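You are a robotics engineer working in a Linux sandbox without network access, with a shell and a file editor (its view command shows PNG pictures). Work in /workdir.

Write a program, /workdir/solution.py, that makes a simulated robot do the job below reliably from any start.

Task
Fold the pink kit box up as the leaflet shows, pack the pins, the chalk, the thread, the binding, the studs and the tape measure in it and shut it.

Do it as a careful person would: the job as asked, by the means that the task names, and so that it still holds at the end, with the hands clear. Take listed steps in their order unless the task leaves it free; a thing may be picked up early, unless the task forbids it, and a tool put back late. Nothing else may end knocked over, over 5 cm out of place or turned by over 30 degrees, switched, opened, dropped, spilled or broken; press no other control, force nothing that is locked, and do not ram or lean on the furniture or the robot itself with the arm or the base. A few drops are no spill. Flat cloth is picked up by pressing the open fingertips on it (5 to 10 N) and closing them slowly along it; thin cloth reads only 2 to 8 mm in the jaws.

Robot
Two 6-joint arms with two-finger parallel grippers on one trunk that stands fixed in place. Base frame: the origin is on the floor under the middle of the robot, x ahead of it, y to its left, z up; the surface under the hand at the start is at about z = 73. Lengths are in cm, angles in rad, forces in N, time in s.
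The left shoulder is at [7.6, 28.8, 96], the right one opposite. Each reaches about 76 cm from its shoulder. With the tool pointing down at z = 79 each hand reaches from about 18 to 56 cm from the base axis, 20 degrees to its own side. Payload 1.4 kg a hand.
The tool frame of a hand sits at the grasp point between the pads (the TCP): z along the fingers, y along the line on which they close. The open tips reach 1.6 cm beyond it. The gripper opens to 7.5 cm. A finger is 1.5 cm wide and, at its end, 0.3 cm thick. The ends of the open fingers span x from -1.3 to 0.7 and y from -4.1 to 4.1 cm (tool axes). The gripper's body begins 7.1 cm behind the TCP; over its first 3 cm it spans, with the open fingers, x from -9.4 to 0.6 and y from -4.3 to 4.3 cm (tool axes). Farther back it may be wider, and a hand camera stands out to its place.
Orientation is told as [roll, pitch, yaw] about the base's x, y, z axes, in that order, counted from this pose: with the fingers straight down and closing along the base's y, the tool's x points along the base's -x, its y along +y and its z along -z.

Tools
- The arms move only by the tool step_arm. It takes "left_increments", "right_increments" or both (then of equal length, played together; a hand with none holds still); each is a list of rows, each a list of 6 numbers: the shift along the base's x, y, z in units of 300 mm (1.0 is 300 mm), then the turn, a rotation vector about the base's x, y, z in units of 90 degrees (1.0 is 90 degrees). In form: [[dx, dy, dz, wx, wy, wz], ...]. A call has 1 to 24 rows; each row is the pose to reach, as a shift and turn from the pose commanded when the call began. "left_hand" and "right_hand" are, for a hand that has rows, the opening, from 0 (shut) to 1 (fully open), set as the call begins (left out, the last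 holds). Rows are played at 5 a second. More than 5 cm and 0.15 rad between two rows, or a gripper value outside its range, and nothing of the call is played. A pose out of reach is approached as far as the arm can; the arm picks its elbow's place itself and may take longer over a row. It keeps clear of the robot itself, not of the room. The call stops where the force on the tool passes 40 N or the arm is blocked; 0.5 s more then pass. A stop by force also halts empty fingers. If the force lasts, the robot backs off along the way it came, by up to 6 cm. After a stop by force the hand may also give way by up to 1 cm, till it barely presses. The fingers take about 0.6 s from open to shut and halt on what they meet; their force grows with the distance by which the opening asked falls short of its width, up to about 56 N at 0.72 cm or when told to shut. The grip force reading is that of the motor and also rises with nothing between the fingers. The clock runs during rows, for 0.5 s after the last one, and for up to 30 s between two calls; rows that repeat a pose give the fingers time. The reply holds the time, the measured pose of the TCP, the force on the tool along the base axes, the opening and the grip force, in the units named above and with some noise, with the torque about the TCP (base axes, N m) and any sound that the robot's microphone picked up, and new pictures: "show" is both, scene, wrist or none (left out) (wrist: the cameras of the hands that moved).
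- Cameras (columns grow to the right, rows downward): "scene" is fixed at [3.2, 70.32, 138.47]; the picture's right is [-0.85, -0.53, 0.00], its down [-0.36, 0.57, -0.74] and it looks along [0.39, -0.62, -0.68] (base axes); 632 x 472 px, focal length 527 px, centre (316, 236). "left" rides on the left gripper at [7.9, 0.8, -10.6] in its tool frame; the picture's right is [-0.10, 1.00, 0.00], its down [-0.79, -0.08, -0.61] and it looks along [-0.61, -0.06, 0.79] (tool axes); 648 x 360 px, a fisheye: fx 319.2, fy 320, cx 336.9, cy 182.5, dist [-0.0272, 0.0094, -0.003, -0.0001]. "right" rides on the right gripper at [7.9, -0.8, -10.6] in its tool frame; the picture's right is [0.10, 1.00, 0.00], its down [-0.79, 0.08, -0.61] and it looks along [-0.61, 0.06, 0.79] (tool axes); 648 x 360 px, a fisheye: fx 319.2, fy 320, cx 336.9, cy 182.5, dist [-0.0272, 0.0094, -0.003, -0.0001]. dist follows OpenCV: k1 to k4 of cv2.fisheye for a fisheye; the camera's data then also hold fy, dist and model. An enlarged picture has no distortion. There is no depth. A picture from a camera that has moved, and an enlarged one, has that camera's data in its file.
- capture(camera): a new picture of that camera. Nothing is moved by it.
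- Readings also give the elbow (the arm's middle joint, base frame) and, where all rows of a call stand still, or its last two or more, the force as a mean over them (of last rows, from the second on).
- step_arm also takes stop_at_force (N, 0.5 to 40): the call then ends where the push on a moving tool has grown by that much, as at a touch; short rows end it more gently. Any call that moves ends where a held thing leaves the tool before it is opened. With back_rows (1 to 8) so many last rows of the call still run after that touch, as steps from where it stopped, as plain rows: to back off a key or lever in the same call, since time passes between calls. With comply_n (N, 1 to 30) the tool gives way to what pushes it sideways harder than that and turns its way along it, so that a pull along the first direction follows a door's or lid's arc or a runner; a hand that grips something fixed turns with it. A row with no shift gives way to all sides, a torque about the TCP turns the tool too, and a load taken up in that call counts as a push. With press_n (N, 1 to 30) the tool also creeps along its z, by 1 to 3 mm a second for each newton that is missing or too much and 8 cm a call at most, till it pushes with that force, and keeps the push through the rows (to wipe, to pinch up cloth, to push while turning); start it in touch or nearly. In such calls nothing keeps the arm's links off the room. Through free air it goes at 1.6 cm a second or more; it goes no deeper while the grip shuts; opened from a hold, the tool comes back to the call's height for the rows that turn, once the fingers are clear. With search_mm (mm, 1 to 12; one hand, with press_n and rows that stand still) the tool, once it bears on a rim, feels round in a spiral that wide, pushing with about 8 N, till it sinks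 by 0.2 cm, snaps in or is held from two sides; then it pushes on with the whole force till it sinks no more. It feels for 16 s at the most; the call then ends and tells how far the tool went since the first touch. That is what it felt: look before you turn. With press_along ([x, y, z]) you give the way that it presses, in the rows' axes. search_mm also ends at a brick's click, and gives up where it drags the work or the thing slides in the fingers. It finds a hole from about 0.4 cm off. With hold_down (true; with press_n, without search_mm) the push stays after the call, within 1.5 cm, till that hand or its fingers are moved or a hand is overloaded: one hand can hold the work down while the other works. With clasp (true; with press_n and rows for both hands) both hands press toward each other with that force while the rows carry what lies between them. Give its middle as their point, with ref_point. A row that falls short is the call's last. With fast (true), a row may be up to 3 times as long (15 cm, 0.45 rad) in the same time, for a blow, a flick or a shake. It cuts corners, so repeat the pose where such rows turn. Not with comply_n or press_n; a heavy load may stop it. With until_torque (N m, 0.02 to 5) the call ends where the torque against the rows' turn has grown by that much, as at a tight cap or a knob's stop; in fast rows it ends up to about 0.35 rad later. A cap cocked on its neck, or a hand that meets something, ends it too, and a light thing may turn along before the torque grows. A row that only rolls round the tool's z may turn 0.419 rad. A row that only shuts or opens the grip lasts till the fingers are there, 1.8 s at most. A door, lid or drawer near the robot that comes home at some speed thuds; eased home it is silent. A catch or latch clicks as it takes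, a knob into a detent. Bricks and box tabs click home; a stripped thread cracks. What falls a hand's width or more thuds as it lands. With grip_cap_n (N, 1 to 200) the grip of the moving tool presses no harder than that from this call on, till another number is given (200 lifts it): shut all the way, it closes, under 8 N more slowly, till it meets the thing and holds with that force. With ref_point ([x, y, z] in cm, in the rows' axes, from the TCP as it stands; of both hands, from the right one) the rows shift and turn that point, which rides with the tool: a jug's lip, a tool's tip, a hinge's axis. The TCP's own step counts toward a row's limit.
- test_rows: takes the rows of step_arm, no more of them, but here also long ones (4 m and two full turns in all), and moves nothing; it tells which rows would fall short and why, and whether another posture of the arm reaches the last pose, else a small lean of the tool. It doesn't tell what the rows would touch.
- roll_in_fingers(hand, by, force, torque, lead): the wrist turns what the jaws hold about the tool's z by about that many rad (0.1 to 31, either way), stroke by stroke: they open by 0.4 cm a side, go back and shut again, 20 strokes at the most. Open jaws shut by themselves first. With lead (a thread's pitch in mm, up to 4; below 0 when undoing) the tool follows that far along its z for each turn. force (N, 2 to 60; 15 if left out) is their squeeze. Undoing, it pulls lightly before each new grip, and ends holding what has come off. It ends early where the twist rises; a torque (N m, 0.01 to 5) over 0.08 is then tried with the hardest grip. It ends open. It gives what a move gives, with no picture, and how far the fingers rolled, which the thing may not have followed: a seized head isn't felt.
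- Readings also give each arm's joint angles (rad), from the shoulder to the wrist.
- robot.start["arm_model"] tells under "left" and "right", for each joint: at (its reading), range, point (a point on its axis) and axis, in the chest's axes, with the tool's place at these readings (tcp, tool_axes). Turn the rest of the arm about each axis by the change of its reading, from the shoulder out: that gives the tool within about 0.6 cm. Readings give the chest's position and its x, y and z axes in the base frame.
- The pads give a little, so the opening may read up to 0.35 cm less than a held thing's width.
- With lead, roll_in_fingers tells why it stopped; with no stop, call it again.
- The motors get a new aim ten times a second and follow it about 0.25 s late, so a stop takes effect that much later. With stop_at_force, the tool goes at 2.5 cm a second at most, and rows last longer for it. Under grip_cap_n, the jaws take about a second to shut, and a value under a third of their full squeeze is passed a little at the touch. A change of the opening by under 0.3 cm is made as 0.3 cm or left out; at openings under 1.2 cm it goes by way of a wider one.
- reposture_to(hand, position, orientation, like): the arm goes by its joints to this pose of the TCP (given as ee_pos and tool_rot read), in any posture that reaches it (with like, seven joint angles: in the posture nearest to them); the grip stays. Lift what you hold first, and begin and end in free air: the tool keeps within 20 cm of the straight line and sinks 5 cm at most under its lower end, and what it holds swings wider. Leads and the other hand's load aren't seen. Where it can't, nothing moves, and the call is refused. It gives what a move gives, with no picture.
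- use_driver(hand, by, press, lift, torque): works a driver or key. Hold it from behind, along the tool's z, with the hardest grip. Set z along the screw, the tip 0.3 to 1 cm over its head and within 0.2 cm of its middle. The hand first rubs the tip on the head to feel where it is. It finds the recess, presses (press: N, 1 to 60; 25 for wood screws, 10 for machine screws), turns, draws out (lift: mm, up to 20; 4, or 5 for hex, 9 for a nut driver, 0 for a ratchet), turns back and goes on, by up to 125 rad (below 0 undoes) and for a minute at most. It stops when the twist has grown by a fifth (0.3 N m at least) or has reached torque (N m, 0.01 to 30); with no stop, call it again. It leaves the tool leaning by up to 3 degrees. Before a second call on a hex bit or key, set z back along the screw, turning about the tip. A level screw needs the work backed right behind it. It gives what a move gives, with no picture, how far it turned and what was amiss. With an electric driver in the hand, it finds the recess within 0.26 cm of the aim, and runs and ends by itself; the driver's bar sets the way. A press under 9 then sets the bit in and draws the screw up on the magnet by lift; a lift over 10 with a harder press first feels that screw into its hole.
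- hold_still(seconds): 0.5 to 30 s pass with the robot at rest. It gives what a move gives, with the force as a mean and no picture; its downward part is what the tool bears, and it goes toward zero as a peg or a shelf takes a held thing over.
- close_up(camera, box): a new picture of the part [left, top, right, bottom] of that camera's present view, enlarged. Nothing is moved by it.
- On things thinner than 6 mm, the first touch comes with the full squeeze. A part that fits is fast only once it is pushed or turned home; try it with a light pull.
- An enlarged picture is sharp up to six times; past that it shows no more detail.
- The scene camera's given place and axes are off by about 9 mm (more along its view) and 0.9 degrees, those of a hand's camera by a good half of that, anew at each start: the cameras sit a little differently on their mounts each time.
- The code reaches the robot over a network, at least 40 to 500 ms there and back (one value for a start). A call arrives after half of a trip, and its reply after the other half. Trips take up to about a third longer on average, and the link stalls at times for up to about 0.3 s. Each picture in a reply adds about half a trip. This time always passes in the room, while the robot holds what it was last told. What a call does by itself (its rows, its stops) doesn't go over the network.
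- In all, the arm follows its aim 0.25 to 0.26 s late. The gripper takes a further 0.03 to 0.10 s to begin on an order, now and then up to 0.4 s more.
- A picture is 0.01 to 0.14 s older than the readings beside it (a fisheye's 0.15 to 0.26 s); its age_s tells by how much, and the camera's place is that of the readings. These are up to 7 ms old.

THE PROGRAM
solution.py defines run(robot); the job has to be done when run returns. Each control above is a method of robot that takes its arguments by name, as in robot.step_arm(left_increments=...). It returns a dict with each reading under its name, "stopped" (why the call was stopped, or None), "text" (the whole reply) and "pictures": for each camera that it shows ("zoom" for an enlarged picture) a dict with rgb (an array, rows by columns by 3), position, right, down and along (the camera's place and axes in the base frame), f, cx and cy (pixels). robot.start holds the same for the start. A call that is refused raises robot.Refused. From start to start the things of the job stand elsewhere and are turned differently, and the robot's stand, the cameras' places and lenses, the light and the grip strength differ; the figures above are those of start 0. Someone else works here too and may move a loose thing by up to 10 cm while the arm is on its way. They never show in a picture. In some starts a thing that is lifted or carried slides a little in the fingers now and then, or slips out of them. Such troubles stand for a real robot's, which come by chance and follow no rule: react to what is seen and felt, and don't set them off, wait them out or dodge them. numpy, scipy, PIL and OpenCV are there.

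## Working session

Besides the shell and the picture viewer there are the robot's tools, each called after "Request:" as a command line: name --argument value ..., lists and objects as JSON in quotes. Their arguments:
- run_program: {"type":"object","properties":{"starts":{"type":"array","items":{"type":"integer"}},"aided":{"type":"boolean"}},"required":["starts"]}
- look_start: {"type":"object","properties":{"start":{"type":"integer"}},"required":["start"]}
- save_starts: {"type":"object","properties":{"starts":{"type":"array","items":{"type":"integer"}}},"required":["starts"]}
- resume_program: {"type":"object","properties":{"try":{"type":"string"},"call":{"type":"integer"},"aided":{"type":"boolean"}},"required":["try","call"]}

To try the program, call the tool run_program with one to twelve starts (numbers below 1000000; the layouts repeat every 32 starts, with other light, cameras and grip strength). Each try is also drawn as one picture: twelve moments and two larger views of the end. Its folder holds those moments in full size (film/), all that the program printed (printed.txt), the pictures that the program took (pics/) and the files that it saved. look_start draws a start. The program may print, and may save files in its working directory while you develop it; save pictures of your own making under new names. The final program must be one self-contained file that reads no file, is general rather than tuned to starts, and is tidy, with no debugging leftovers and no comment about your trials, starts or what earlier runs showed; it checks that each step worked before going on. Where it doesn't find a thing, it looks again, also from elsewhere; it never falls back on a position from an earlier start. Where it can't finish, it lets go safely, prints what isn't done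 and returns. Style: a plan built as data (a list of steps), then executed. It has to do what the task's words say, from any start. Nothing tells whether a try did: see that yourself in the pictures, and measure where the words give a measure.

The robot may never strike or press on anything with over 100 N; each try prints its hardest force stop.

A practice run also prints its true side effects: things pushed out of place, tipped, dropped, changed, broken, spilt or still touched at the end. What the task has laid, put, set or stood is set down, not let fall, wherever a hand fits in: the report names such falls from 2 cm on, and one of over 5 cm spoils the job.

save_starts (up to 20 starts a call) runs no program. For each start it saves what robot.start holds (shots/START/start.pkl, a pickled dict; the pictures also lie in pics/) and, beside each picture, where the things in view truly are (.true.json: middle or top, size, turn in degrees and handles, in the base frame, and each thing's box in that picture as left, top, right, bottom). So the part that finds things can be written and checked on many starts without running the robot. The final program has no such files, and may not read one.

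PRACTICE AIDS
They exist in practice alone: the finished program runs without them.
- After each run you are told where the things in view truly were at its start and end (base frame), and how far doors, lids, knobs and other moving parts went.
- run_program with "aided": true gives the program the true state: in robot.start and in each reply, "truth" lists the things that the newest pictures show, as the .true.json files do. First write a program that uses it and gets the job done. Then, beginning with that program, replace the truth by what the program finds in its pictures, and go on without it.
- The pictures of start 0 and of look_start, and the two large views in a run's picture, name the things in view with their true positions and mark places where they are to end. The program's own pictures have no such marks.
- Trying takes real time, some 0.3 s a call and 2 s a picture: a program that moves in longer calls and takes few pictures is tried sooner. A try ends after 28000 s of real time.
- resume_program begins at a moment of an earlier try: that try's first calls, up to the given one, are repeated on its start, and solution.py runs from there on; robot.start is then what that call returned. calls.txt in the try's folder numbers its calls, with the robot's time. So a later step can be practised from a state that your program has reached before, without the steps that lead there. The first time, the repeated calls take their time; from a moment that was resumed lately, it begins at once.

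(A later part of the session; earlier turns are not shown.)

```bash
cd /workdir; cat src/a_base.py src/b_box.py
```

```text
"""Fold the pink kit box, pack the six things into it and shut it.

Lengths are in cm, forces in N, and angles in degrees except for the arms' joints.
A pose is a 4 x 4 matrix; most functions also take stacks of them.
"""
import re
from collections import Counter
from contextlib import suppress
from copy import copy
from dataclasses import dataclass, field, replace
from functools import cached_property, lru_cache, reduce
from itertools import groupby, product

import cv2
import numpy as np
from scipy import ndimage, sparse
from scipy.optimize import least_squares
from scipy.sparse.csgraph import dijkstra
from scipy.spatial.transform import Rotation

TABLE = 73.0
HANDS = ('left', 'right')
SIGN = {'left': 1, 'right': -1}
OTHER = {'left': 'right', 'right': 'left'}
X, Y, UP = np.eye(3)


class Trouble(Exception):
    """A step went wrong and has to be looked at again."""


class Halted(Trouble):
    """An arm met too much resistance."""


# ---------------------------------------------------------------- geometry

def dot(a, b):
    return np.einsum('...i,...i->...', a, b)


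def norm(v):
    return np.sqrt(dot(v, v))


def unit(v):
    return v / (norm(v)[..., None] + 1e-12)


def polar(angle):
    return np.stack([np.cos(np.radians(angle)), np.sin(np.radians(angle))], -1)


def wrap(angle):
    return (angle + 180) % 360 - 180


def turned(rotvec):
    return Rotation.from_rotvec(rotvec).as_matrix()


def rot(axis, angle):
    return turned(np.radians(angle) * np.asarray(axis, float))


def pose(place, axes):
    place, axes = np.asarray(place, float), np.asarray(axes, float)
    result = np.zeros(np.broadcast_shapes(place.shape[:-1], axes.shape[:-2]) + (4, 4))
    result[..., :3, :3], result[..., :3, 3], result[..., 3, 3] = axes, place, 1
    return result


def axes_of(z, x):
    """Axes with the given z, and with x as near as it can be to the given one."""
    z = unit(np.asarray(z, float))
    x = unit(x - z * dot(x, z)[..., None])
    return np.stack([x, np.cross(z, x), z], -1)


def lying(spot):
    """The pose of something that lies on the table at (x, y, yaw)."""
    spot = np.asarray(spot, float)
    (c, s), zero = np.moveaxis(polar(spot[..., 2]), -1, 0), 0 * spot[..., 0]
    return pose(np.stack([spot[..., 0], spot[..., 1], zero + TABLE], -1),
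                axes_of(np.stack([zero, zero, zero + 1], -1), np.stack([c, s, zero], -1)))


def carried(T, points):
    """Points given in the frame T, in the outer frame."""
    return np.asarray(points, float) @ np.swapaxes(T[..., :3, :3], -1, -2) + T[..., None, :3, 3]


def twisted(T, twist):
    """The pose T shifted by twist[:3] and turned about its own origin by twist[3:]."""
    return pose(T[..., :3, 3] + twist[..., :3], turned(twist[..., 3:]) @ T[..., :3, :3])


def twist_to(start, end):
    turn = end[..., :3, :3] @ np.swapaxes(start[..., :3, :3], -1, -2)
    return np.concatenate([end[..., :3, 3] - start[..., :3, 3], Rotation.from_matrix(turn).as_rotvec()], -1)


# ---------------------------------------------------------------- the arms

SHOULDER = {hand: np.array([6.0, 30.0 * SIGN[hand], 96.0]) for hand in HANDS}
NECK, UPPER, FORE, WRIST, HAND, CRANK = 2.0, 26.4, 25.22, 7.4, 16.65, 4.35
ELBOW_BEND = 0.24
TIP = 1.6
JAWS = 7.5
LIMITS = np.array([[-2.58, 3.02], [-1.536, 2.059], [0.36, 3.054], [-1.536, 1.536], [0.035, 3.107], [-2.059, 2.059]]).T
STIFFNESS = np.array([8000, 8000, 8000, 1000, 1000, 1000.0])
FRICTION = np.radians([0.13, 0.33, 0.3, 0.25, 0.2, 0.28])
LINK_MASS = np.array([1.47, 0.98, 0.47, 0.4, 0.75])
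MAX_LEAN = 8.7
FINGERS_DOWN = np.diag([-1.0, 1.0, -1.0])

# Balls (x, y, z, radius) in the tool frame that wrap the open gripper, its wrist and its camera.
BALLS = np.array([(x, s * y, z, r) for s in (1, -1) for x, y, z, r in (
    (0, 4, 0.4, 1.6), (-1, 4, -3, 2.5), (-0.8, 4.7, -5.9, 2.8), (-4.6, 4.4, -4.8, 2.7), (-7.9, 4.95, -6.65, 2.5))]
    + [(-CRANK, 0, -9, 4.5), (-CRANK, 0, -13, 3.3), (-CRANK, 0, -HAND, 3.4),
       (8.6, 0.8, -12.4, 2.2), (4.8, 0, -12.4, 1.7), (1, 0, -13, 1.8)])
BEAM_MIDDLE, BEAM_HALF = np.array([0, 0, 82.8]), np.array([15.4, 43, 3])


def joints(hand, T):
    """The joint angles that put the tool at T; out of reach, the elbow's lies beyond its limit."""
    x, z = T[..., :3, 0], T[..., :3, 2]
    wrist = T[..., :3, 3] - HAND * z - CRANK * x - SHOULDER[hand]
    ahead = unit(wrist * (1, 1, 0))
    across = np.cross(UP, ahead)
    sideways = dot(z, across)
    link = unit(z - across * sideways[..., None])
    end = wrist - WRIST * link
    out, up = dot(end, ahead) - NECK, end[..., 2]
    span = np.hypot(out, up) + 1e-9
    upper = np.arctan2(up, out) + np.arccos(np.clip((UPPER ** 2 + span ** 2 - FORE ** 2) / (2 * UPPER * span), -1, 1))
    fore = np.arctan2(up - UPPER * np.sin(upper), out - UPPER * np.cos(upper))
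    pitch = np.arctan2(link[..., 2], dot(link, ahead))
    pitch = np.where(pitch > 1.6, pitch - 2 * np.pi, pitch)
    x0 = np.cross(across, link)
    return np.stack([-SIGN[hand] * np.arctan2(ahead[..., 1], ahead[..., 0]), np.pi / 2 - upper,
                     ELBOW_BEND + upper - fore, fore - pitch - ELBOW_BEND,
                     np.pi / 2 + SIGN[hand] * np.arcsin(np.clip(sideways, -1, 1)),
                     -SIGN[hand] * np.arctan2(dot(x, np.cross(z, x0)), dot(x, x0))], -1)


def chain(hand, q):
    """The tool's pose, and a point and the axis of each joint, at the joint angles q."""
    s, q = SIGN[hand], np.moveaxis(q, -1, 0)[..., None]
    ahead = X * np.cos(q[0]) - s * Y * np.sin(q[0])
    across = np.cross(UP, ahead)
    pitches = np.pi / 2 - np.cumsum([q[1], q[2] - ELBOW_BEND, q[3] + ELBOW_BEND], 0)
    upper, fore, link = ahead * np.cos(pitches) + UP * np.sin(pitches)
    points = SHOULDER[hand] + np.cumsum([0 * ahead, NECK * ahead, UPPER * upper, FORE * fore, WRIST * link, 0 * ahead], 0)
    z = link * np.sin(q[4]) - s * across * np.cos(q[4])
    x0 = np.cross(across, link)
    x = x0 * np.cos(q[5]) - s * np.cross(z, x0) * np.sin(q[5])
    axes = [0 * ahead - s * UP, across, across, across, -s * x0, -s * z]
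    return pose(points[5] + HAND * z + CRANK * x, axes_of(z, x)), np.stack(list(points), -2), np.stack(axes, -2)


PARKED = {hand: chain(hand, np.array([0.0, -0.2, 1.75, 0.85, np.pi / 2, 0]))[0] for hand in HANDS}


def leaned(hand, q, point, force):
    """The joint angles to command so that the soft arm, held at q, presses with this force at this point.

    Also how far beyond the tool the whole force takes the command; no more than MAX_LEAN of that is given.
    """
    T, points, axes = chain(hand, q)
    give = dot(np.cross(axes, point[..., None, :] - points), force[..., None, :]) / STIFFNESS
    shift = norm(chain(hand, q + give)[0][..., :3, 3] - T[..., :3, 3])
    return q + give * np.minimum(1, MAX_LEAN / (shift + 1e-9))[..., None], shift


def balls(hand, T):
    return carried(T, BALLS[:, :3] * (1, SIGN[hand], 1))


def box_distance(offsets):
    return norm(np.maximum(offsets, 0)) + np.minimum(reduce(np.maximum, np.moveaxis(offsets, -1, 0)), 0)


def trunk_gap(hand, T):
    """The gap between the gripper and the robot's beam and shoulders."""
    at = balls(hand, T)
    beam = box_distance(abs(at - BEAM_MIDDLE) - BEAM_HALF)
    shoulder = box_distance(np.stack([np.hypot(at[..., 0] - 7, abs(at[..., 1]) - 30) - 5.8, abs(at[..., 2] - 96) - 10], -1))
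    return (np.minimum(beam, shoulder) - BALLS[:, 3]).min(-1)


def off_the_trunk(hand, T):
    """The pose T, shifted away from the trunk if the robot would refuse it as too near."""
    for _ in range(3):
        gap, *beside = trunk_gap(hand, twisted(T, 0.1 * np.eye(4, 6, -1)))
        T = twisted(T, np.r_[unit(np.array(beside) - gap) * max(0, 0.6 - gap), 0, 0, 0])
    return T


def joint_room(q):
    return np.minimum(q - LIMITS[0], LIMITS[1] - q).min(-1)


def within_limits(q):
    """Joint angles that the arm can take; an elbow that is too straight bends without tilting the hand."""
    q = q + max(0, LIMITS[0, 2] + 0.005 - q[2]) * np.array([0, -0.5, 1, -0.5, 0, 0])
    return np.clip(q, LIMITS[0] + 0.005, LIMITS[1] - 0.005)


MOTOR = 3.3
ARM_RADII = np.r_[BALLS[:, 3], MOTOR, MOTOR, np.full(14, 3.6)]


def motor_balls(hand, points, axes):
    """The middles of the balls that wrap the motor standing out from the wrist, given the arm's joints."""
    return points[..., 4:5, :] + SIGN[hand] * axes[..., 4:5, :] * np.array([[4.5], [7]])


def arm_balls(hand, T):
    """The middles of the balls that wrap the whole arm; their sizes are ARM_RADII."""
    _, points, axes = chain(hand, joints(hand, T))
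    stops = np.r_[np.linspace(1.1, 1.85, 6), np.linspace(2, 3, 7), 3.5]
    links = np.maximum(0, 1 - abs(stops[:, None] - np.arange(6))) @ points
    return np.concatenate([balls(hand, T), motor_balls(hand, points, axes), links], -2)


def arms_gap(hand, T, other_T):
    """The gap between one arm with its tool at T and the other with its tool at other_T."""
    own, other = arm_balls(hand, T), arm_balls(OTHER[hand], other_T)
    return (norm(own[..., None, :] - other[..., None, :, :]) - ARM_RADII[:, None] - ARM_RADII).min((-1, -2))


def finger_slice(height, width, count=2):
    """Points on the inner and outer faces of both fingers, so far above their tips."""
    back = np.interp(height, (0, 1.05, 3.25, 5.2, 6.2, 6.65), (-0.65, -1.35, -3.35, -5.35, -7.35, -9.4))
    return np.array([[(x, s * (width / 2 + y), TIP - height) for x in np.linspace(back, 0.6, count)
                      for y in (0, 0.25 + 0.344 * min(height, 6.7))] for s in (1, -1)])


@lru_cache
def gripper_skin(width):
    """Points (x, y, z, radius) on the gripper, opened this wide, from 2.5 cm above its tips on."""
    skin = [(*point, 0) for height, count in ((3, 4), (4, 4), (5, 5), (5.8, 6), (6.65, 8), (7.8, 8))
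            for point in finger_slice(height, width, count).reshape(-1, 3)]
    skin += [(x, y, TIP - h, 0) for x in np.linspace(-9.4, 0.6, 7) for y in np.linspace(-4.4, 4.4, 5) for h in (8.4, 10.3)]
    skin += [(-CRANK, 0, TIP - h, 3) for h in (13, 16, 19, 22)] + [(x, 0, -12.2, 1) for x in (0, 1.5, 3, 4.5, 6)]
    return np.array(skin + [(8.3, 0, -12, 2.6)])


# ---------------------------------------------------------------- the box

CARD = 0.3
HALF_LENGTH, HALF_WIDTH = 10.65, 8.16
WALL, TOP, INNER, LID, FLAP = 4.82, 0.66, 4.62, 15.24, 3.92


@dataclass(frozen=True)
class Panel:
    """A panel of the flat blank. Its frame has the floor's middle as origin and y toward the lid."""
    parent: str
    hinge: tuple
    outward: tuple
    outline: tuple

    @property
    def length(self):
        return ((np.array(self.outline) - self.hinge) @ self.outward).max()

    @property
    def breadth(self):
        """Half the length of the edge that lies opposite the hinge."""
        corners = np.array(self.outline) - self.hinge
        return abs(corners[corners @ self.outward > self.length - 0.01] @ self.outward[::-1]).min()


def cut_blank():
    def both(*half):
        return half + tuple((-x, y) for x, y in half[::-1])

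    blank = {
        'floor': Panel('', (0, 0), (0, 0), both((10.65, -8.16), (10.65, 8.16))),
        'front wall': Panel('floor', (0, -8.16), (0, -1), both((10.75, -12.98), (10.75, -8.16))),
        'wall top': Panel('front wall', (0, -12.98), (0, -1), both((10.35, -13.64), (10.35, -12.98))),
        'inner wall': Panel('wall top', (0, -13.64), (0, -1), both((10.15, -18.26), (10.35, -13.64))),
        'back wall': Panel('floor', (0, 8.16), (0, 1), both((10.68, 8.16), (10.68, 12.98))),
        'lid': Panel('back wall', (0, 12.98), (0, 1), both((10.2, 12.98), (10.2, 28.22))),
        'lid flap': Panel('lid', (0, 28.22), (0, 1), both((9.72, 28.22), (8.58, 32.14)))}
    for s, side in ((-1, 'left '), (1, 'right ')):
        for name, parent, hinge, outward, outline in (
                ('side', 'floor', (10.65, 0), (1, 0), ((10.65, -7.82), (15.47, -7.82), (15.47, 7.82), (10.65, 7.82))),
                ('front ear', side + 'side', (13.1, -7.82), (0, -1),
                 ((10.93, -7.82), (10.93, -13.8), (14.35, -13.8), (15.29, -11.75), (15.29, -7.82))),
                ('back ear', side + 'side', (13.1, 7.82), (0, 1),
                 ((10.93, 7.82), (15.28, 7.82), (15.28, 11.35), (14.28, 13.33), (10.93, 13.33))),
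                ('wing', 'lid', (10.2, 22), (1, 0), ((10.2, 13.4), (11.79, 14.12), (12.61, 15.04), (13.41, 16.27),
                                                     (14.22, 17.96), (14.22, 25.95), (10.2, 27.53)))):
            blank[side + name] = Panel(parent, (s * hinge[0], hinge[1]), (s * outward[0], outward[1]),
                                       tuple((s * x, y) for x, y in outline[::s]))
    return blank


BLANK = cut_blank()
PANELS = list(BLANK)
CREASES = PANELS[1:]


def rides_on(panel, crease):
    return bool(panel) and (panel == crease or rides_on(BLANK[panel].parent, crease))


RIDES = np.array([[rides_on(panel, crease) for crease in CREASES] for panel in PANELS])


def solid(name):
    """A panel's faces (normal, offset, whether it is a bare cut) and points with directions along its rims."""
    creases = [p for n, p in BLANK.items() if p.parent and name in (n, p.parent)]
    faces, rims = [(*UP, CARD / 2, 0), (*-UP, CARD / 2, 0)], []
    corners = np.array(BLANK[name].outline)
    for a, b in zip(corners, np.roll(corners, -1, 0)):
        along, count = unit(b - a), int(norm(b - a) / 0.6)
        normal = np.array([along[1], -along[0]])
        cut = all(abs((a - p.hinge) @ p.outward) + abs((b - p.hinge) @ p.outward) > 0.01 for p in creases)
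        faces.append((*normal, 0, normal @ a, cut))
        rims += [(PANELS.index(name), *a + (b - a) * (k + 0.5) / count, z, *along, 0)
                 for k in range(count) for z in (CARD / 2, -CARD / 2)]
    return np.array(faces), np.array(rims)


FACES = [solid(name)[0] for name in PANELS]
RIMS = np.concatenate([solid(name)[1] for name in PANELS])
RIM_PANEL = RIMS[:, 0].astype(int)


def fold(angles):
    """The pose of each panel in the box's frame, whose origin is on the table."""
    frames = {'floor': pose(UP * CARD / 2, np.eye(3))}
    for name in CREASES:
        panel = BLANK[name]
        turn, hinge = rot(np.cross((*panel.outward, 0), UP), angles[name]), np.array((*panel.hinge, 0))
        frames[name] = frames[panel.parent] @ pose(hinge - turn @ hinge, turn)
    return np.array(list(frames.values()))


def rim_points(frames, chosen=slice(None)):
    T = frames[RIM_PANEL[chosen]]
    return dot(T[:, :3, :3], RIMS[chosen, None, 1:4]) + T[:, :3, 3]


def hits_pink(frames, origin, rays):
    """Whether each ray first meets a printed face of the card, rather than a cut edge or nothing."""
    depth, pink = np.full(len(rays), np.inf), np.zeros(len(rays), bool)
    for T, faces in zip(frames, FACES):
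        normals = faces[:, :3] @ T[:3, :3].T
        rate = rays @ normals.T + 1e-12
        reach = (faces[:, 3] - normals @ (origin - T[:3, 3])) / rate
        entries = np.where(rate < 0, reach, -np.inf)
        near = entries.max(1)
        hit = (near < np.where(rate < 0, np.inf, reach).min(1)) & (near > 0) & (near < depth)
        depth[hit], pink[hit] = near[hit], faces[entries[hit].argmax(1), 4] == 0
    return pink


def card_gap(frames, points, skip=()):
    """How far points are from the nearest panel."""
    gaps = []
    for T, name in zip(frames, PANELS):
        if name not in skip:
            low, high = np.min(BLANK[name].outline, 0), np.max(BLANK[name].outline, 0)
            local = (points - T[:3, 3]) @ T[:3, :3]
            gaps.append(box_distance(abs(local - (*(low + high) / 2, 0)) - (*(high - low) / 2, CARD / 2)))
    return np.min(gaps, 0, initial=np.inf)


def body_gap(poses, angles, width, skip=()):
    """The gap between the gripper's body, at poses in the box's frame, and the table or the box folded like this."""
    skin = gripper_skin(width)
    points = carried(poses, skin[:, :3])
    return (np.minimum(card_gap(fold(angles), points, skip), points[..., 2]) - skin[:, 3]).min(-1)


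def rise(angles, crease):
    """The angle between the table and a panel, counting the creases between it and the floor."""
    return angles[crease] + rise(angles, BLANK[crease].parent) if crease in angles else 0
```

```bash
cd /workdir; cat src/c_eye.py src/d_belief.py
```

```text
# ---------------------------------------------------------------- pictures

@dataclass(frozen=True)
class View:
    """A picture. Its camera's pose has right, down and along as axes."""
    camera: str
    rgb: np.ndarray
    at: np.ndarray
    focal: np.ndarray
    centre: np.ndarray
    fisheye: np.ndarray

    @classmethod
    def of(cls, camera, picture):
        axes = np.stack([picture[key] for key in ('right', 'down', 'along')], -1)
        return cls(camera, picture['rgb'], pose(picture['position'], Rotation.from_matrix(axes).as_matrix()),
                   np.array([picture['f'], picture.get('fy', picture['f'])]), np.array([picture['cx'], picture['cy']]),
                   np.array(picture['dist'] if picture.get('model') == 'fisheye' else []))

    @property
    def origin(self):
        return self.at[:3, 3]

    def project(self, points):
        local = (points - self.origin) @ self.at[:3, :3]
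        if len(self.fisheye):
            radius = norm(local[..., :2]) + 1e-9
            angle = np.arctan2(radius, local[..., 2])
            scale = np.where(angle < 1.02, angle * np.polyval([*self.fisheye[::-1], 1], angle ** 2), 10) / radius
        else:
            scale = 1 / np.maximum(local[..., 2], 1e-3)
        return self.centre + self.focal * local[..., :2] * scale[..., None]

    def shows(self, pixels):
        return ((pixels > 3) & (pixels < np.array(self.rgb.shape[1::-1]) - 4)).all(-1)

    def slopes(self, points, normals):
        """How fast the points' pixels move along the normals when the points move."""
        moved = self.project(points[:, None] + 0.01 * np.eye(3)) - self.project(points)[:, None]
        return dot(moved, normals[:, None]) / 0.01

    def normals(self, points, along, toward):
        """The pixels of points on edges, and the edges' normals in the picture, on the side of toward."""
        pixels = self.project(points)
        normals = unit(self.project(points + 0.05 * along) - pixels)[:, ::-1] * (1, -1)
        return pixels, normals * np.sign(dot(self.project(points + 0.05 * toward) - pixels, normals))[:, None]

    def cover(self, middles, radii):
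        """A mask of the pixels that these balls cover."""
        mask = np.zeros(self.rgb.shape[:2], np.uint8)
        for pixel, middle, radius in zip(self.project(middles), middles, radii):
            if abs(pixel).max() < 3000:
                size = self.focal[0] * radius / max(norm(middle - self.origin), radius)
                cv2.circle(mask, tuple(int(v) for v in pixel), int(size), 1, -1)
        return mask > 0

    def silhouette(self, frames):
        """A mask of the pixels that the card covers."""
        mask, pixels = np.zeros(self.rgb.shape[:2], np.uint8), self.project(rim_points(frames)).clip(-5000, 5000)
        for panel in range(len(PANELS)):
            cv2.fillPoly(mask, [pixels[RIM_PANEL == panel][::2].round().astype(np.int32)], 1)
        return mask > 0

    def fingers(self, tool, width):
        """A mask of the pixels that the fingers of the camera's own hand cover."""
        mask = np.zeros(self.rgb.shape[:2], np.uint8)
        slices = self.project(carried(tool, [finger_slice(height, width) for height in np.linspace(0, 6.6, 7)]))
        for finger in np.concatenate([slices[:-1], slices[1:]], 2).reshape(-1, 8, 2):
            cv2.fillConvexPoly(mask, cv2.convexHull(finger.astype(np.int32)), 1)
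        return cv2.dilate(mask, np.ones((9, 9))) > 0


def sample(image, pixels):
    return ndimage.map_coordinates(image, [pixels[..., 1], pixels[..., 0]], order=1, cval=np.nan)


def log_colour(rgb):
    """Per pixel: log(red / green), log(blue / green) and the log of the brightest channel."""
    logs = np.log(cv2.GaussianBlur(rgb.astype(np.float32), (0, 0), 0.7) + 6)
    return logs[..., 0] - logs[..., 1], logs[..., 2] - logs[..., 1], logs.max(-1)


def pinkness(rgb):
    """1 on the card's printed faces, 0 on other things, and NaN on the dark gripper and board."""
    red, blue, bright = log_colour(rgb)
    card = (red > 0.26) & (red < 0.7) & (abs(blue) < 0.14) & (bright > 4.6)
    red0, blue0 = (min(np.median(red[card]), 0.45), np.median(blue[card])) if card.sum() > 800 else (0.38, -0.01)
    red, blue = red - red0, blue - blue0
    pink = np.clip(np.minimum.reduce([1 + red / 0.28, 1 + blue / 0.32, (0.85 - red) / 0.3, (0.5 - blue) / 0.3]), 0, 1)
    dark = ndimage.binary_opening((bright < 4.65) & (pink < 0.5) & (blue > -0.2), np.ones((9, 9)))
    return np.where(ndimage.binary_dilation(dark, np.ones((7, 7))), np.nan, pink).astype(np.float32)


def find_falls(image, pixels, normals, reach):
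    """Along each normal, within its reach: where the image falls, whether it does, and whether that is in view."""
    steps = np.arange(-np.ceil(reach.max(initial=1)) - 2, np.ceil(reach.max(initial=1)) + 2.1, 0.5)
    lines = pixels[:, None] + normals[:, None] * steps[:, None]
    values = np.mean([sample(image, lines + k * normals[:, None, ::-1] * (1, -1)) for k in (-2, 0, 2)], 0)
    windows = np.lib.stride_tricks.sliding_window_view(values, 9, 1)
    falls = windows[..., :3].mean(-1) - windows[..., -3:].mean(-1)
    in_view = np.isfinite(falls[:, falls.shape[1] // 2])
    away = abs(steps[4:-4]) / reach[:, None]
    falls = np.where(away <= 1, np.nan_to_num(falls), 0)
    rows, best = np.arange(len(pixels)), (falls * (1 - 0.4 * away ** 2)).argmax(1)
    window = np.nan_to_num(windows[rows, best])
    high, low = window[:, :2].mean(1, keepdims=True), window[:, -2:].mean(1, keepdims=True)
    offsets = steps[best] - 0.25 + 0.5 * np.clip((window - low) / (high - low + 1e-6), 0, 1).sum(1)
    return offsets, falls[rows, best] > 0.4, in_view


def card_edges(view, frames):
    """The rim points at which pink should meet something else: which, where, their pixels and normals."""
    chosen = np.flatnonzero(view.shows(view.project(rim_points(frames))))
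    points = rim_points(frames, chosen)
    along = dot(frames[RIM_PANEL[chosen], :3, :3], RIMS[chosen, None, 4:])
    rays = unit(points - view.origin)
    across = np.cross(rays, along)
    beside = rays + np.array([0.4, 2, -0.4, -2])[:, None, None] * unit(across) / view.focal[0]
    pink = hits_pink(frames, view.origin, beside.reshape(-1, 3)).reshape(4, -1)
    keep = (pink[0] == pink[1]) & (pink[2] == pink[3]) & (pink[0] != pink[2]) & (norm(across) > 0.25)
    outward = unit(across) * np.where(pink[0], -1, 1)[:, None]
    return (chosen[keep], points[keep], *view.normals(points[keep], along[keep], outward[keep]))


# ---------------------------------------------------------------- the estimate

def finger_outline():
    """Points, directions and outward sides along the open fingers' edges, as the hand's camera sees them."""
    outer = np.array([(0.6, 0.27, 1.6), (0.6, 0.5, 0.6), (0.6, 0.6, -0.7), (0.6, 1.28, -2.4), (0.6, 2.17, -4.4)])
    inner = np.array([(-0.64, 0.07, 1.6), (-1.34, 0.02, 0.55), (-2.3, 0.06, -0.5), (-3.35, 0.15, -1.65), (-4.6, 0.25, -2.9)])
    rows = [np.array([a + (b - a) * t + Y * JAWS / 2, unit(b - a), Y * side]) * (1, s, 1)
            for s in (1, -1) for line, side in ((outer, 1), (inner, -1))
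            for a, b in zip(line, line[1:]) for t in (0.2, 0.5, 0.8)]
    return np.moveaxis(rows, 1, 0)


def state_layout():
    """Where each unknown lies in the state, and how uncertain it is at first."""
    spreads = {'scene': [0.8] * 3 + [0.015] * 3, 'box': [0.0] * (3 + len(CREASES))}
    for hand in HANDS:
        offsets, sags, base = [0.035] * 6, [0.001, 0.002, 0.005, 0.005], [0.4] * 3 + [0.012] * 2
        spreads[hand] = offsets + sags + base + [0.006] * 3 + [0.003] * 6
        spreads[hand, 'mount'] = [0.5] * 3 + [0.008] * 3
    ends = np.cumsum([len(s) for s in spreads.values()])
    return {key: np.arange(end - len(s), end) for (key, s), end in zip(spreads.items(), ends)}, np.concatenate(list(spreads.values()))


SLOT, FIRST_SPREAD = state_layout()
FIRST_GUESS = np.zeros(len(FIRST_SPREAD))
FIRST_GUESS[[SLOT[hand][6:10] for hand in HANDS]] = 0.001, 0.001, 0.011, 0.011
FINGER_OUTLINE = finger_outline()


def arm_errors(hand, T, about):
    """The twist (rows) about a point that each unknown of an arm (columns) gives to its tool.

    The unknowns: joint offsets, sag under the arm's weight, the base's shift and tilt, link lengths, joint play.
    """
    tool, points, axes = chain(hand, joints(hand, T))
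    turns = np.concatenate([np.cross(axes, about - points), axes], -1)
    links = np.diff(points[1:5], axis=0)
    masses = np.r_[points[1:4] + links / 2, points[4] + np.outer((2, 8), tool[:3, 2])]
    loads = np.triu(dot(axes[1:5, None], np.cross(masses - points[1:5, None], -UP))) @ LINK_MASS * 0.0981
    tilts = np.c_[np.cross([X, Y], about - points[0]), [X, Y]]
    return np.r_[turns, turns[1:5] * loads[:, None], np.eye(3, 6), tilts, links @ np.eye(3, 6), turns].T


@dataclass
class Belief:
    """A Kalman filter over the errors of both arms and all cameras, the box's place and its creases' angles."""
    x: np.ndarray = field(default_factory=FIRST_GUESS.copy)
    P: np.ndarray = field(default_factory=lambda: np.diag(FIRST_SPREAD ** 2))

    def copy(self):
        return Belief(self.x.copy(), self.P.copy())

    @property
    def spot(self):
        return self.x[SLOT['box'][:3]]

    @property
    def angles(self):
        return dict(zip(CREASES, self.x[SLOT['box'][3:]]))

    def frames(self):
        return lying(self.spot) @ fold(self.angles)

    def reset(self, slots, values, spreads):
        self.x[slots] = values
        self.P[slots], self.P[:, slots] = 0, 0
        self.P[slots, slots] = np.square(spreads)

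    def expect(self, angles, spread=6):
        self.reset(SLOT['box'][[3 + CREASES.index(crease) for crease in angles]], list(angles.values()), spread)

    def supposing(self, angles):
        guess = self.copy()
        guess.expect(angles, 8)
        return guess

    def expect_spot(self, spot, shift=1.0, turn=3.0):
        self.reset(SLOT['box'][:3], spot, (shift, shift, turn))

    def loosen(self, shift, turn, bend):
        """The box may have moved, and the creases that have been worked may have given."""
        gives = [0.2 if abs(angle) <= 4 else 2 if 'back ear' in crease else 1 for crease, angle in self.angles.items()]
        self.P[SLOT['box'], SLOT['box']] += np.square([shift, shift, turn, *bend * np.array(gives)])

    def arm_moved(self, hand, travel):
        """The play in the joints changes as they travel."""
        slots, kept = SLOT[hand][-6:], np.exp(-travel / 0.6)
        self.x[slots] *= kept
        self.P[slots] *= kept
        self.P[:, slots] *= kept
        self.P[slots, slots] += (1 - kept ** 2) * FIRST_SPREAD[slots] ** 2

    def true_tool(self, hand, read):
        return twisted(read, arm_errors(hand, read, read[:3, 3]) @ self.x[SLOT[hand]])

    def read_tool(self, hand, true):
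        """What the arm reads when its tool truly is at this pose."""
        read = true
        for _ in range(2):
            read = twisted(true, -arm_errors(hand, read, read[:3, 3]) @ self.x[SLOT[hand]])
        return read

    def camera_errors(self, view, tool):
        """The twist of a camera about its own place, as a linear map of the state."""
        errors = np.zeros((6, len(self.x)))
        if view.camera == 'scene':
            errors[:, SLOT['scene']] = np.eye(6)
        else:
            errors[:, SLOT[view.camera]] = arm_errors(view.camera, tool, view.origin)
            errors[:, SLOT[view.camera, 'mount']] = np.kron(np.eye(2), tool[:3, :3])
        return errors

    def true_view(self, view, tool):
        return replace(view, at=twisted(view.at, self.camera_errors(view, tool) @ self.x))

    def absorb(self, image, predict, mapping, noise, widest=40):
        """Fit the state to edges in an image, from coarse to fine; return which of them agree, and which are in view.

        predict() gives the edges' pixels, normals and slopes by the quantities that mapping draws from the state.
        """
        start, gain = self.x.copy(), self.P @ mapping.T
        prior = mapping @ gain
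        for shrink in (1, 0.6, 0.35, 0.2, 0.1, 0, 0):
            pixels, normals, slopes, blur = predict()
            reach = np.maximum(3, shrink * np.minimum(3.5 * np.sqrt(dot(slopes @ prior, slopes)), widest))
            offsets, found, in_view = find_falls(image, pixels, normals, reach)
            wanted, misses, scale = offsets + slopes @ (mapping @ (self.x - start)), offsets, np.hypot(blur, reach / 3)
            for _ in range(4):
                weights = found / (1 + (misses / scale) ** 2) / (noise * scale) ** 2
                information = slopes.T * weights @ slopes
                blend = np.linalg.inv(np.eye(len(prior)) + information @ prior)
                pull = blend @ (slopes.T * weights @ wanted)
                misses = wanted - slopes @ (prior @ pull)
            self.x = start + gain @ pull
        self.P = self.P - gain @ blend @ information @ gain.T
        self.P = (self.P + self.P.T) / 2
        return found & in_view & (abs(misses) < 1.5 * scale), in_view

    def see_fingers(self, view, tool):
        """Learn from the open fingers how a hand's camera sits on its mount."""
        slots, seat = SLOT[view.camera, 'mount'], np.linalg.inv(tool) @ view.at
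        points = FINGER_OUTLINE[0]

        def predict():
            mounted = replace(view, at=twisted(seat, self.x[slots]))
            pixels, normals = mounted.normals(*FINGER_OUTLINE)
            slopes = mounted.slopes(points, normals)
            return pixels, normals, -np.c_[slopes, np.cross(points - mounted.origin, slopes)], 0

        darkness = np.clip((135 - cv2.GaussianBlur(view.rgb.max(-1).astype(np.float32), (0, 0), 0.7)) / 65, 0, 1)
        self.absorb(darkness, predict, np.eye(len(self.x))[slots], 0.6)

    def see_box(self, view, tool, image):
        """Learn from the card's edges where the box is, how it is folded, and where the camera truly is.

        Return for each panel how many points of its edges agree with the picture, and how many are in view.
        """
        errors, panels = self.camera_errors(view, tool), []
        hinges = np.array([(*BLANK[name].hinge, 0) for name in CREASES])
        axes = np.cross([(*BLANK[name].outward, 0) for name in CREASES], UP)

        def predict():
            true, frames = replace(view, at=twisted(view.at, errors @ self.x)), self.frames()
            chosen, points, pixels, normals = card_edges(true, frames)
            panels[:], slopes = RIM_PANEL[chosen], true.slopes(points, normals)
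            pivots = dot(frames[:, :3, :3], np.r_[[0 * UP], hinges][:, None]) + frames[:, :3, 3]
            turns = dot(frames[:, :3, :3], np.r_[[UP], axes][:, None])
            swings = np.radians(dot(np.cross(turns, points[:, None] - pivots), slopes[:, None]))
            swings[:, 1:] *= RIDES[RIM_PANEL[chosen]]
            by_camera = -np.c_[slopes, np.cross(points - true.origin, slopes)]
            return pixels, normals, np.c_[by_camera, slopes[:, :2], swings], 0.04 * norm(slopes)

        verdicts = self.absorb(image, predict, np.r_[errors, np.eye(len(self.x))[SLOT['box']]], 2.0)
        return np.array([np.bincount(np.array(panels, int), verdict, len(PANELS)) for verdict in verdicts])



@dataclass(frozen=True)
class Shot:
    """A picture, the pose read for the tool that carries its camera, the pixels that the robot hides, and the pink."""
    view: View
    tool: np.ndarray
    hidden: np.ndarray
    pink: np.ndarray

    @cached_property
    def patches(self):
        """The connected patches of pink, numbered from 1."""
        return ndimage.label(self.pink > 0.5)[0]

    @cached_property
    def wood(self):
        red, blue, _ = log_colour(self.view.rgb)
        return (self.pink < 0.5) & (red > 0.05) & (blue < -0.15) & (blue > -0.7)

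    def overlap(self, belief):
        """The area where the believed card is pink; and that where it is bare table, or the pink goes on beyond it."""
        true = belief.true_view(self.view, self.tool)
        drawn = true.silhouette(belief.frames())
        touched = np.bincount(self.patches[drawn], minlength=self.patches.max() + 1) > 20
        pink = touched[self.patches] & (self.patches > 0)
        pixel = (norm(true.origin - (*belief.spot[:2], TABLE)) / true.focal[0]) ** 2
        return pixel * np.array([(drawn & pink).sum(), np.where(drawn, self.wood, pink).sum()])


@dataclass(frozen=True)
class Fit:
    """A guess and what pictures make of it.

    For each panel: how many edge points agree with them and how many show; and the areas that do and do not match.
    """
    guess: Belief
    belief: Belief
    agree: np.ndarray
    shown: np.ndarray
    matched: float
    unmatched: float

    @classmethod
    def of(cls, guess, shots):
        belief = guess.copy()
        edges = sum(belief.see_box(shot.view, shot.tool, shot.pink) for shot in shots)
        return cls(guess, belief, *edges, *sum(shot.overlap(belief) for shot in shots))

    @classmethod
    def best(cls, guesses, shots):
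        """The best fit among guesses, of which the first is the likeliest."""
        first, *others = (cls.of(guess, shots) for guess in guesses)
        return max([first] + [fit for fit in others if fit.score > first.score + 3], key=lambda fit: fit.score)

    @property
    def score(self):
        return 1.6 * self.agree.sum() - 0.6 * self.shown.sum() + 0.3 * (self.matched - self.unmatched)

    @property
    def cover(self):
        return self.matched / max(self.matched + self.unmatched, 30)

    @property
    def share(self):
        return self.agree.sum() / max(self.shown.sum(), 40)

    def holds(self, share, cover, points=0):
        return self.share >= share and self.cover >= cover and self.agree.sum() >= points

    def mended(self, shots, worked):
        """Where the edges of what turns on a worked crease do not agree, try out the angles at which it may have come to rest."""
        fit = self
        for crease, rides in zip(CREASES, RIDES.T):
            if crease in worked and fit.shown[rides].sum() > max(10, 2 * fit.agree[rides].sum()):
                most = max(worked[crease], fit.guess.angles[crease]) + 12
                other = Fit.best([fit.guess.supposing({crease: angle}) for angle in np.arange(most, -5, -14)], shots)
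                lead = other.score - fit.score
                agreeing = other.agree[rides].sum() > max(8, np.interp(lead, (20, 60), (0.65, 0.4)) * other.shown[rides].sum())
                if agreeing and lead > 8 and other.belief.angles[crease] < most + 8 and other.holds(0.6, 0.88):
                    fit = other
        return fit
```

```bash
cd /workdir; cat src/e_room.py
```

```text
# ---------------------------------------------------------------- the table and what is on it

@dataclass(frozen=True)
class Thing:
    """Something to pack: its size, its colour as log_colour gives it, and its place in the box."""
    size: tuple
    round: bool
    colour: tuple
    slot: tuple

    def gap(self, spot, points):
        """How far points lie beside the thing when it is at this spot."""
        half = np.array(self.size[:2]) / 2
        rounding = half[0] * self.round
        return box_distance(abs(carried(np.linalg.inv(lying(spot)), points)[:, :2]) - half + rounding) - rounding


THINGS = {
    'pins': Thing((5.4, 3.6, 1.8), False, (-0.35, 0.53), (-6.1, -3.2)),
    'chalk': Thing((5.0, 4.0, 1.7), False, (0.28, -1.25), (5.85, 3.7)),
    'thread': Thing((5.6, 3.8, 1.9), False, (-0.5, -0.53), (5.95, -3.2)),
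    'binding': Thing((5.4, 3.4, 1.8), False, (0.48, 0.55), (-6.2, 3.7)),
    'studs': Thing((4.5, 4.5, 1.8), True, (-0.65, -0.02), (-0.1, -3.2)),
    'tape measure': Thing((4.8, 4.8, 1.8), True, (1.15, -0.12), (-0.3, 3.7))}
GREY = np.array([0.08, -0.06])
BOARD = 0.9
# Nearer to the robot than this the table may end, and a wooden floor is hard to tell from it.
FRONT = 28

CELL, CORNER = 0.5, np.array([-10.0, -70.0])
PLANE = np.stack(np.meshgrid(CORNER[0] + CELL * np.arange(220), CORNER[1] + CELL * np.arange(320), TABLE, indexing='ij'), -1)[:, :, 0]


def painted(polygons):
    """A map of the table's cells that lie in any of these convex polygons."""
    mask = np.zeros(PLANE.shape[:2], np.uint8)
    for polygon in polygons:
        cells = ((np.asarray(polygon)[:, :2] - CORNER) / CELL)[:, ::-1]
        cv2.fillConvexPoly(mask, cv2.convexHull(np.round(16 * cells).astype(np.int32)), 1, shift=4)
    return mask > 0


def signed_distance(mask):
    return CELL * (ndimage.distance_transform_edt(~mask) - ndimage.distance_transform_edt(mask))


def grown(mask, by):
    """The mask widened by so many cm, or narrowed if that is negative."""
    return signed_distance(mask) <= by if mask.any() else mask


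def lookup(chart, points):
    cells = np.moveaxis((points[..., :2] - CORNER) / CELL, -1, 0)
    return ndimage.map_coordinates(chart, cells, order=1, mode='nearest')


def outlines(frames):
    return [carried(T, [(*corner, 0) for corner in BLANK[name].outline]) for T, name in zip(frames, PANELS)]


def likely_spots(view, image, angles, near, count=4):
    """The spots at which the box, folded like this, best matches the pink in a picture."""
    evidence = np.nan_to_num(sample(image, view.project(PLANE)) - 0.5).astype(np.float32)
    middle = np.array(PLANE.shape[:2]) // 2
    matches = []
    for yaw in range(-180, 180, 4):
        shapes = [view.origin + (p - view.origin) * (view.origin[2] - TABLE) / (view.origin[2] - p[:, 2:])
                  for p in outlines(lying((*near, yaw)) @ fold(angles))]
        shadow = painted([p[:, :2] - near + PLANE[tuple(middle)][:2] for p in shapes]).astype(np.uint8)
        kernel = (shadow - 0.5 * (cv2.dilate(shadow, np.ones((9, 9))) - shadow)).astype(np.float32)
        scores = cv2.filter2D(evidence, -1, kernel, borderType=cv2.BORDER_CONSTANT)
        matches.append((scores.max(), *PLANE[np.unravel_index(scores.argmax(), scores.shape)][:2], yaw))
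    spots = []
    for _, *spot in sorted(matches, reverse=True):
        if all(abs(wrap(spot[2] - other[2])) > 20 for other in spots):
            spots.append(np.array(spot))
    return spots[:count]


def thing_corners(thing, spot, foot):
    rim = polar(np.arange(0, 360, 15)) if thing.round else np.array([(1, 1), (1, -1), (-1, -1), (-1, 1)])
    return carried(lying(spot), [(*xy, foot + z) for xy in rim * thing.size[:2] / 2 for z in (0, thing.size[2])])


def patches_of(rgb, thing):
    """The pixels of the largest patches of a thing's colour; first where it is full, then also where glare pales it."""
    *colours, bright = log_colour(rgb)
    colours, hue = np.stack(colours, -1) - GREY, thing.colour - GREY
    strength, aside = colours @ hue / (hue @ hue), abs(colours @ (unit(hue)[::-1] * (1, -1)))
    shaded_pink = (colours[..., 0] > 0.3) & (abs(colours[..., 1]) < 0.2) & ((colours[..., 0] < 0.75) | (bright < 4.2))
    for core, rim, spread in ((0.62, 0.48, 12), (0.52, 0.33, 90)):
        mask = ndimage.binary_opening((strength > core) & (aside < 0.17) & ~shaded_pink, np.ones((2, 2)))
        mask = ndimage.binary_dilation(mask, iterations=spread, mask=(strength > rim) & (aside < 0.24) & ~shaded_pink)
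        labels, count = ndimage.label(ndimage.binary_dilation(mask, iterations=3))
        for label in 1 + np.argsort(-np.bincount(labels[mask], minlength=count + 1)[1:])[:3]:
            yield np.argwhere(mask & (labels == label))[:, ::-1]


def find_thing(view, thing, foot_at):
    """Fit a thing to patches of its colour till one fits well; a list of (miss in cm, spot, height of its foot)."""
    ways, grid, fits = polar(np.arange(0, 360, 10)), PLANE[::2, ::2].reshape(-1, 3) + 2 * UP, []
    grid_pixels = view.project(grid)
    for pixels in patches_of(view.rgb, thing):
        if len(pixels) < 25 or not view.shows(pixels).all():
            continue
        extents = (pixels @ ways.T).max(0) + 0.5
        place = grid[norm(grid_pixels - (pixels.min(0) + pixels.max(0)) / 2).argmin()]
        if norm(place[:2]) > 80 or unit(view.origin - place)[2] < 0.35:
            continue
        foot, scale = foot_at(place), norm(place - view.origin) / view.focal[0]

        def misses(spot):
            """The patch should reach as far as the whole thing, but its sides may be too dark to show their colour."""
            reach = view.project(thing_corners(thing, spot, foot)) @ ways.T - extents
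            top, whole = reach[1::2].max(0), reach.max(0)
            return scale * (0.85 * (np.maximum(top, 0) + np.minimum(whole, 0)) + 0.15 * whole)

        fit = min((least_squares(misses, (*place[:2], yaw), loss='cauchy', f_scale=0.12, x_scale=(1, 1, 20), max_nfev=20)
                   for yaw in ((0,) if thing.round else (0, 45, 90, 135))), key=lambda fit: fit.cost)
        if norm(fit.x[:2] - place[:2]) < 4:
            fits.append((abs(fit.fun).mean(), fit.x, foot))
            if fits[-1][0] < 0.1:
                break
    return sorted(fits, key=lambda fit: fit[0])


class Room:
    """Maps of the table top, of the board on it, and of everything taller."""

    def __init__(self, sights, frames, places):
        card = painted(outlines(frames))
        wood, other = np.zeros((2, *card.shape), bool)
        for view, hidden in sights:
            bare, cluttered = self.read(view, hidden, card, wood)
            wood, other = wood | bare, other | cluttered
        tray = painted([places] if len(places) else [])
        self.board = grown(grown(~wood & ~grown(card, 0.5) & grown(tray, 8), -2), 2) | grown(tray, 3)
        table = painted([PLANE[wood | self.board | painted(outlines(frames)[:1])]])
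        before = np.logical_or.accumulate(table[::-1])[::-1] & ~np.logical_or.accumulate(grown(table, -3))
        tall = grown(grown((other | ~table) & ~wood & ~card & ~before & ~grown(self.board, 1), -1.5), 1.5)
        edge = tall & (PLANE[..., 0] < FRONT) & (abs(PLANE[..., 1]) < 42)
        tall = ndimage.binary_propagation(grown(tall & ~edge, -5), mask=tall & ~edge)
        self.to_edge = -signed_distance(table & ~np.logical_or.accumulate(edge[::-1])[::-1])
        self.to_unproven = -signed_distance(painted([PLANE[card | self.board]]))
        self.to_board = signed_distance(self.board)
        self.to_tall = signed_distance(tall)

    @staticmethod
    def read(view, hidden, card, known):
        """The cells that one picture shows to be bare table top, and those it shows to be something else."""
        pixels = view.project(PLANE)
        red, blue, bright = (sample(np.where(hidden, np.nan, layer), pixels) for layer in log_colour(view.rgb))
        seen = (unit(view.origin - PLANE)[..., 2] > 0.4) & (bright > 4.6)
        around = (grown(card, 6) | known) & ~grown(card, 1)
        wooden = seen & around & (red > 0.1) & (red < 0.4) & (blue < -0.18)
        if wooden.sum() < 100:
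            return np.zeros_like(card), np.zeros_like(card)
        alike = (abs(red - np.median(red[wooden])) < 0.07) & (abs(blue - np.median(blue[wooden])) < 0.085)
        labels, count = ndimage.label(grown(seen & alike & (np.hypot(*np.gradient(bright)) < 0.12), -1.5))
        far = (labels > 0) & (PLANE[..., 0] > FRONT)
        areas, beside, behind, old = (np.bincount(labels[mask], minlength=count + 1) for mask in (labels > 0, around, around & far, known))
        table = (areas > 0) & ((areas > 2000) & (beside > 50) | (old > areas / 2))
        return grown(table[labels] | far & (behind > 20)[labels], 2), (bright > 4.6) & ~alike

    def gap(self, middles, radii, load):
        """The gap between balls and the surroundings, with things of this height on the board."""
        over_board = np.maximum(lookup(self.to_board, middles), middles[..., 2] - TABLE - BOARD - load)
        return (np.minimum(lookup(self.to_tall, middles), over_board) - radii).min(-1)
```

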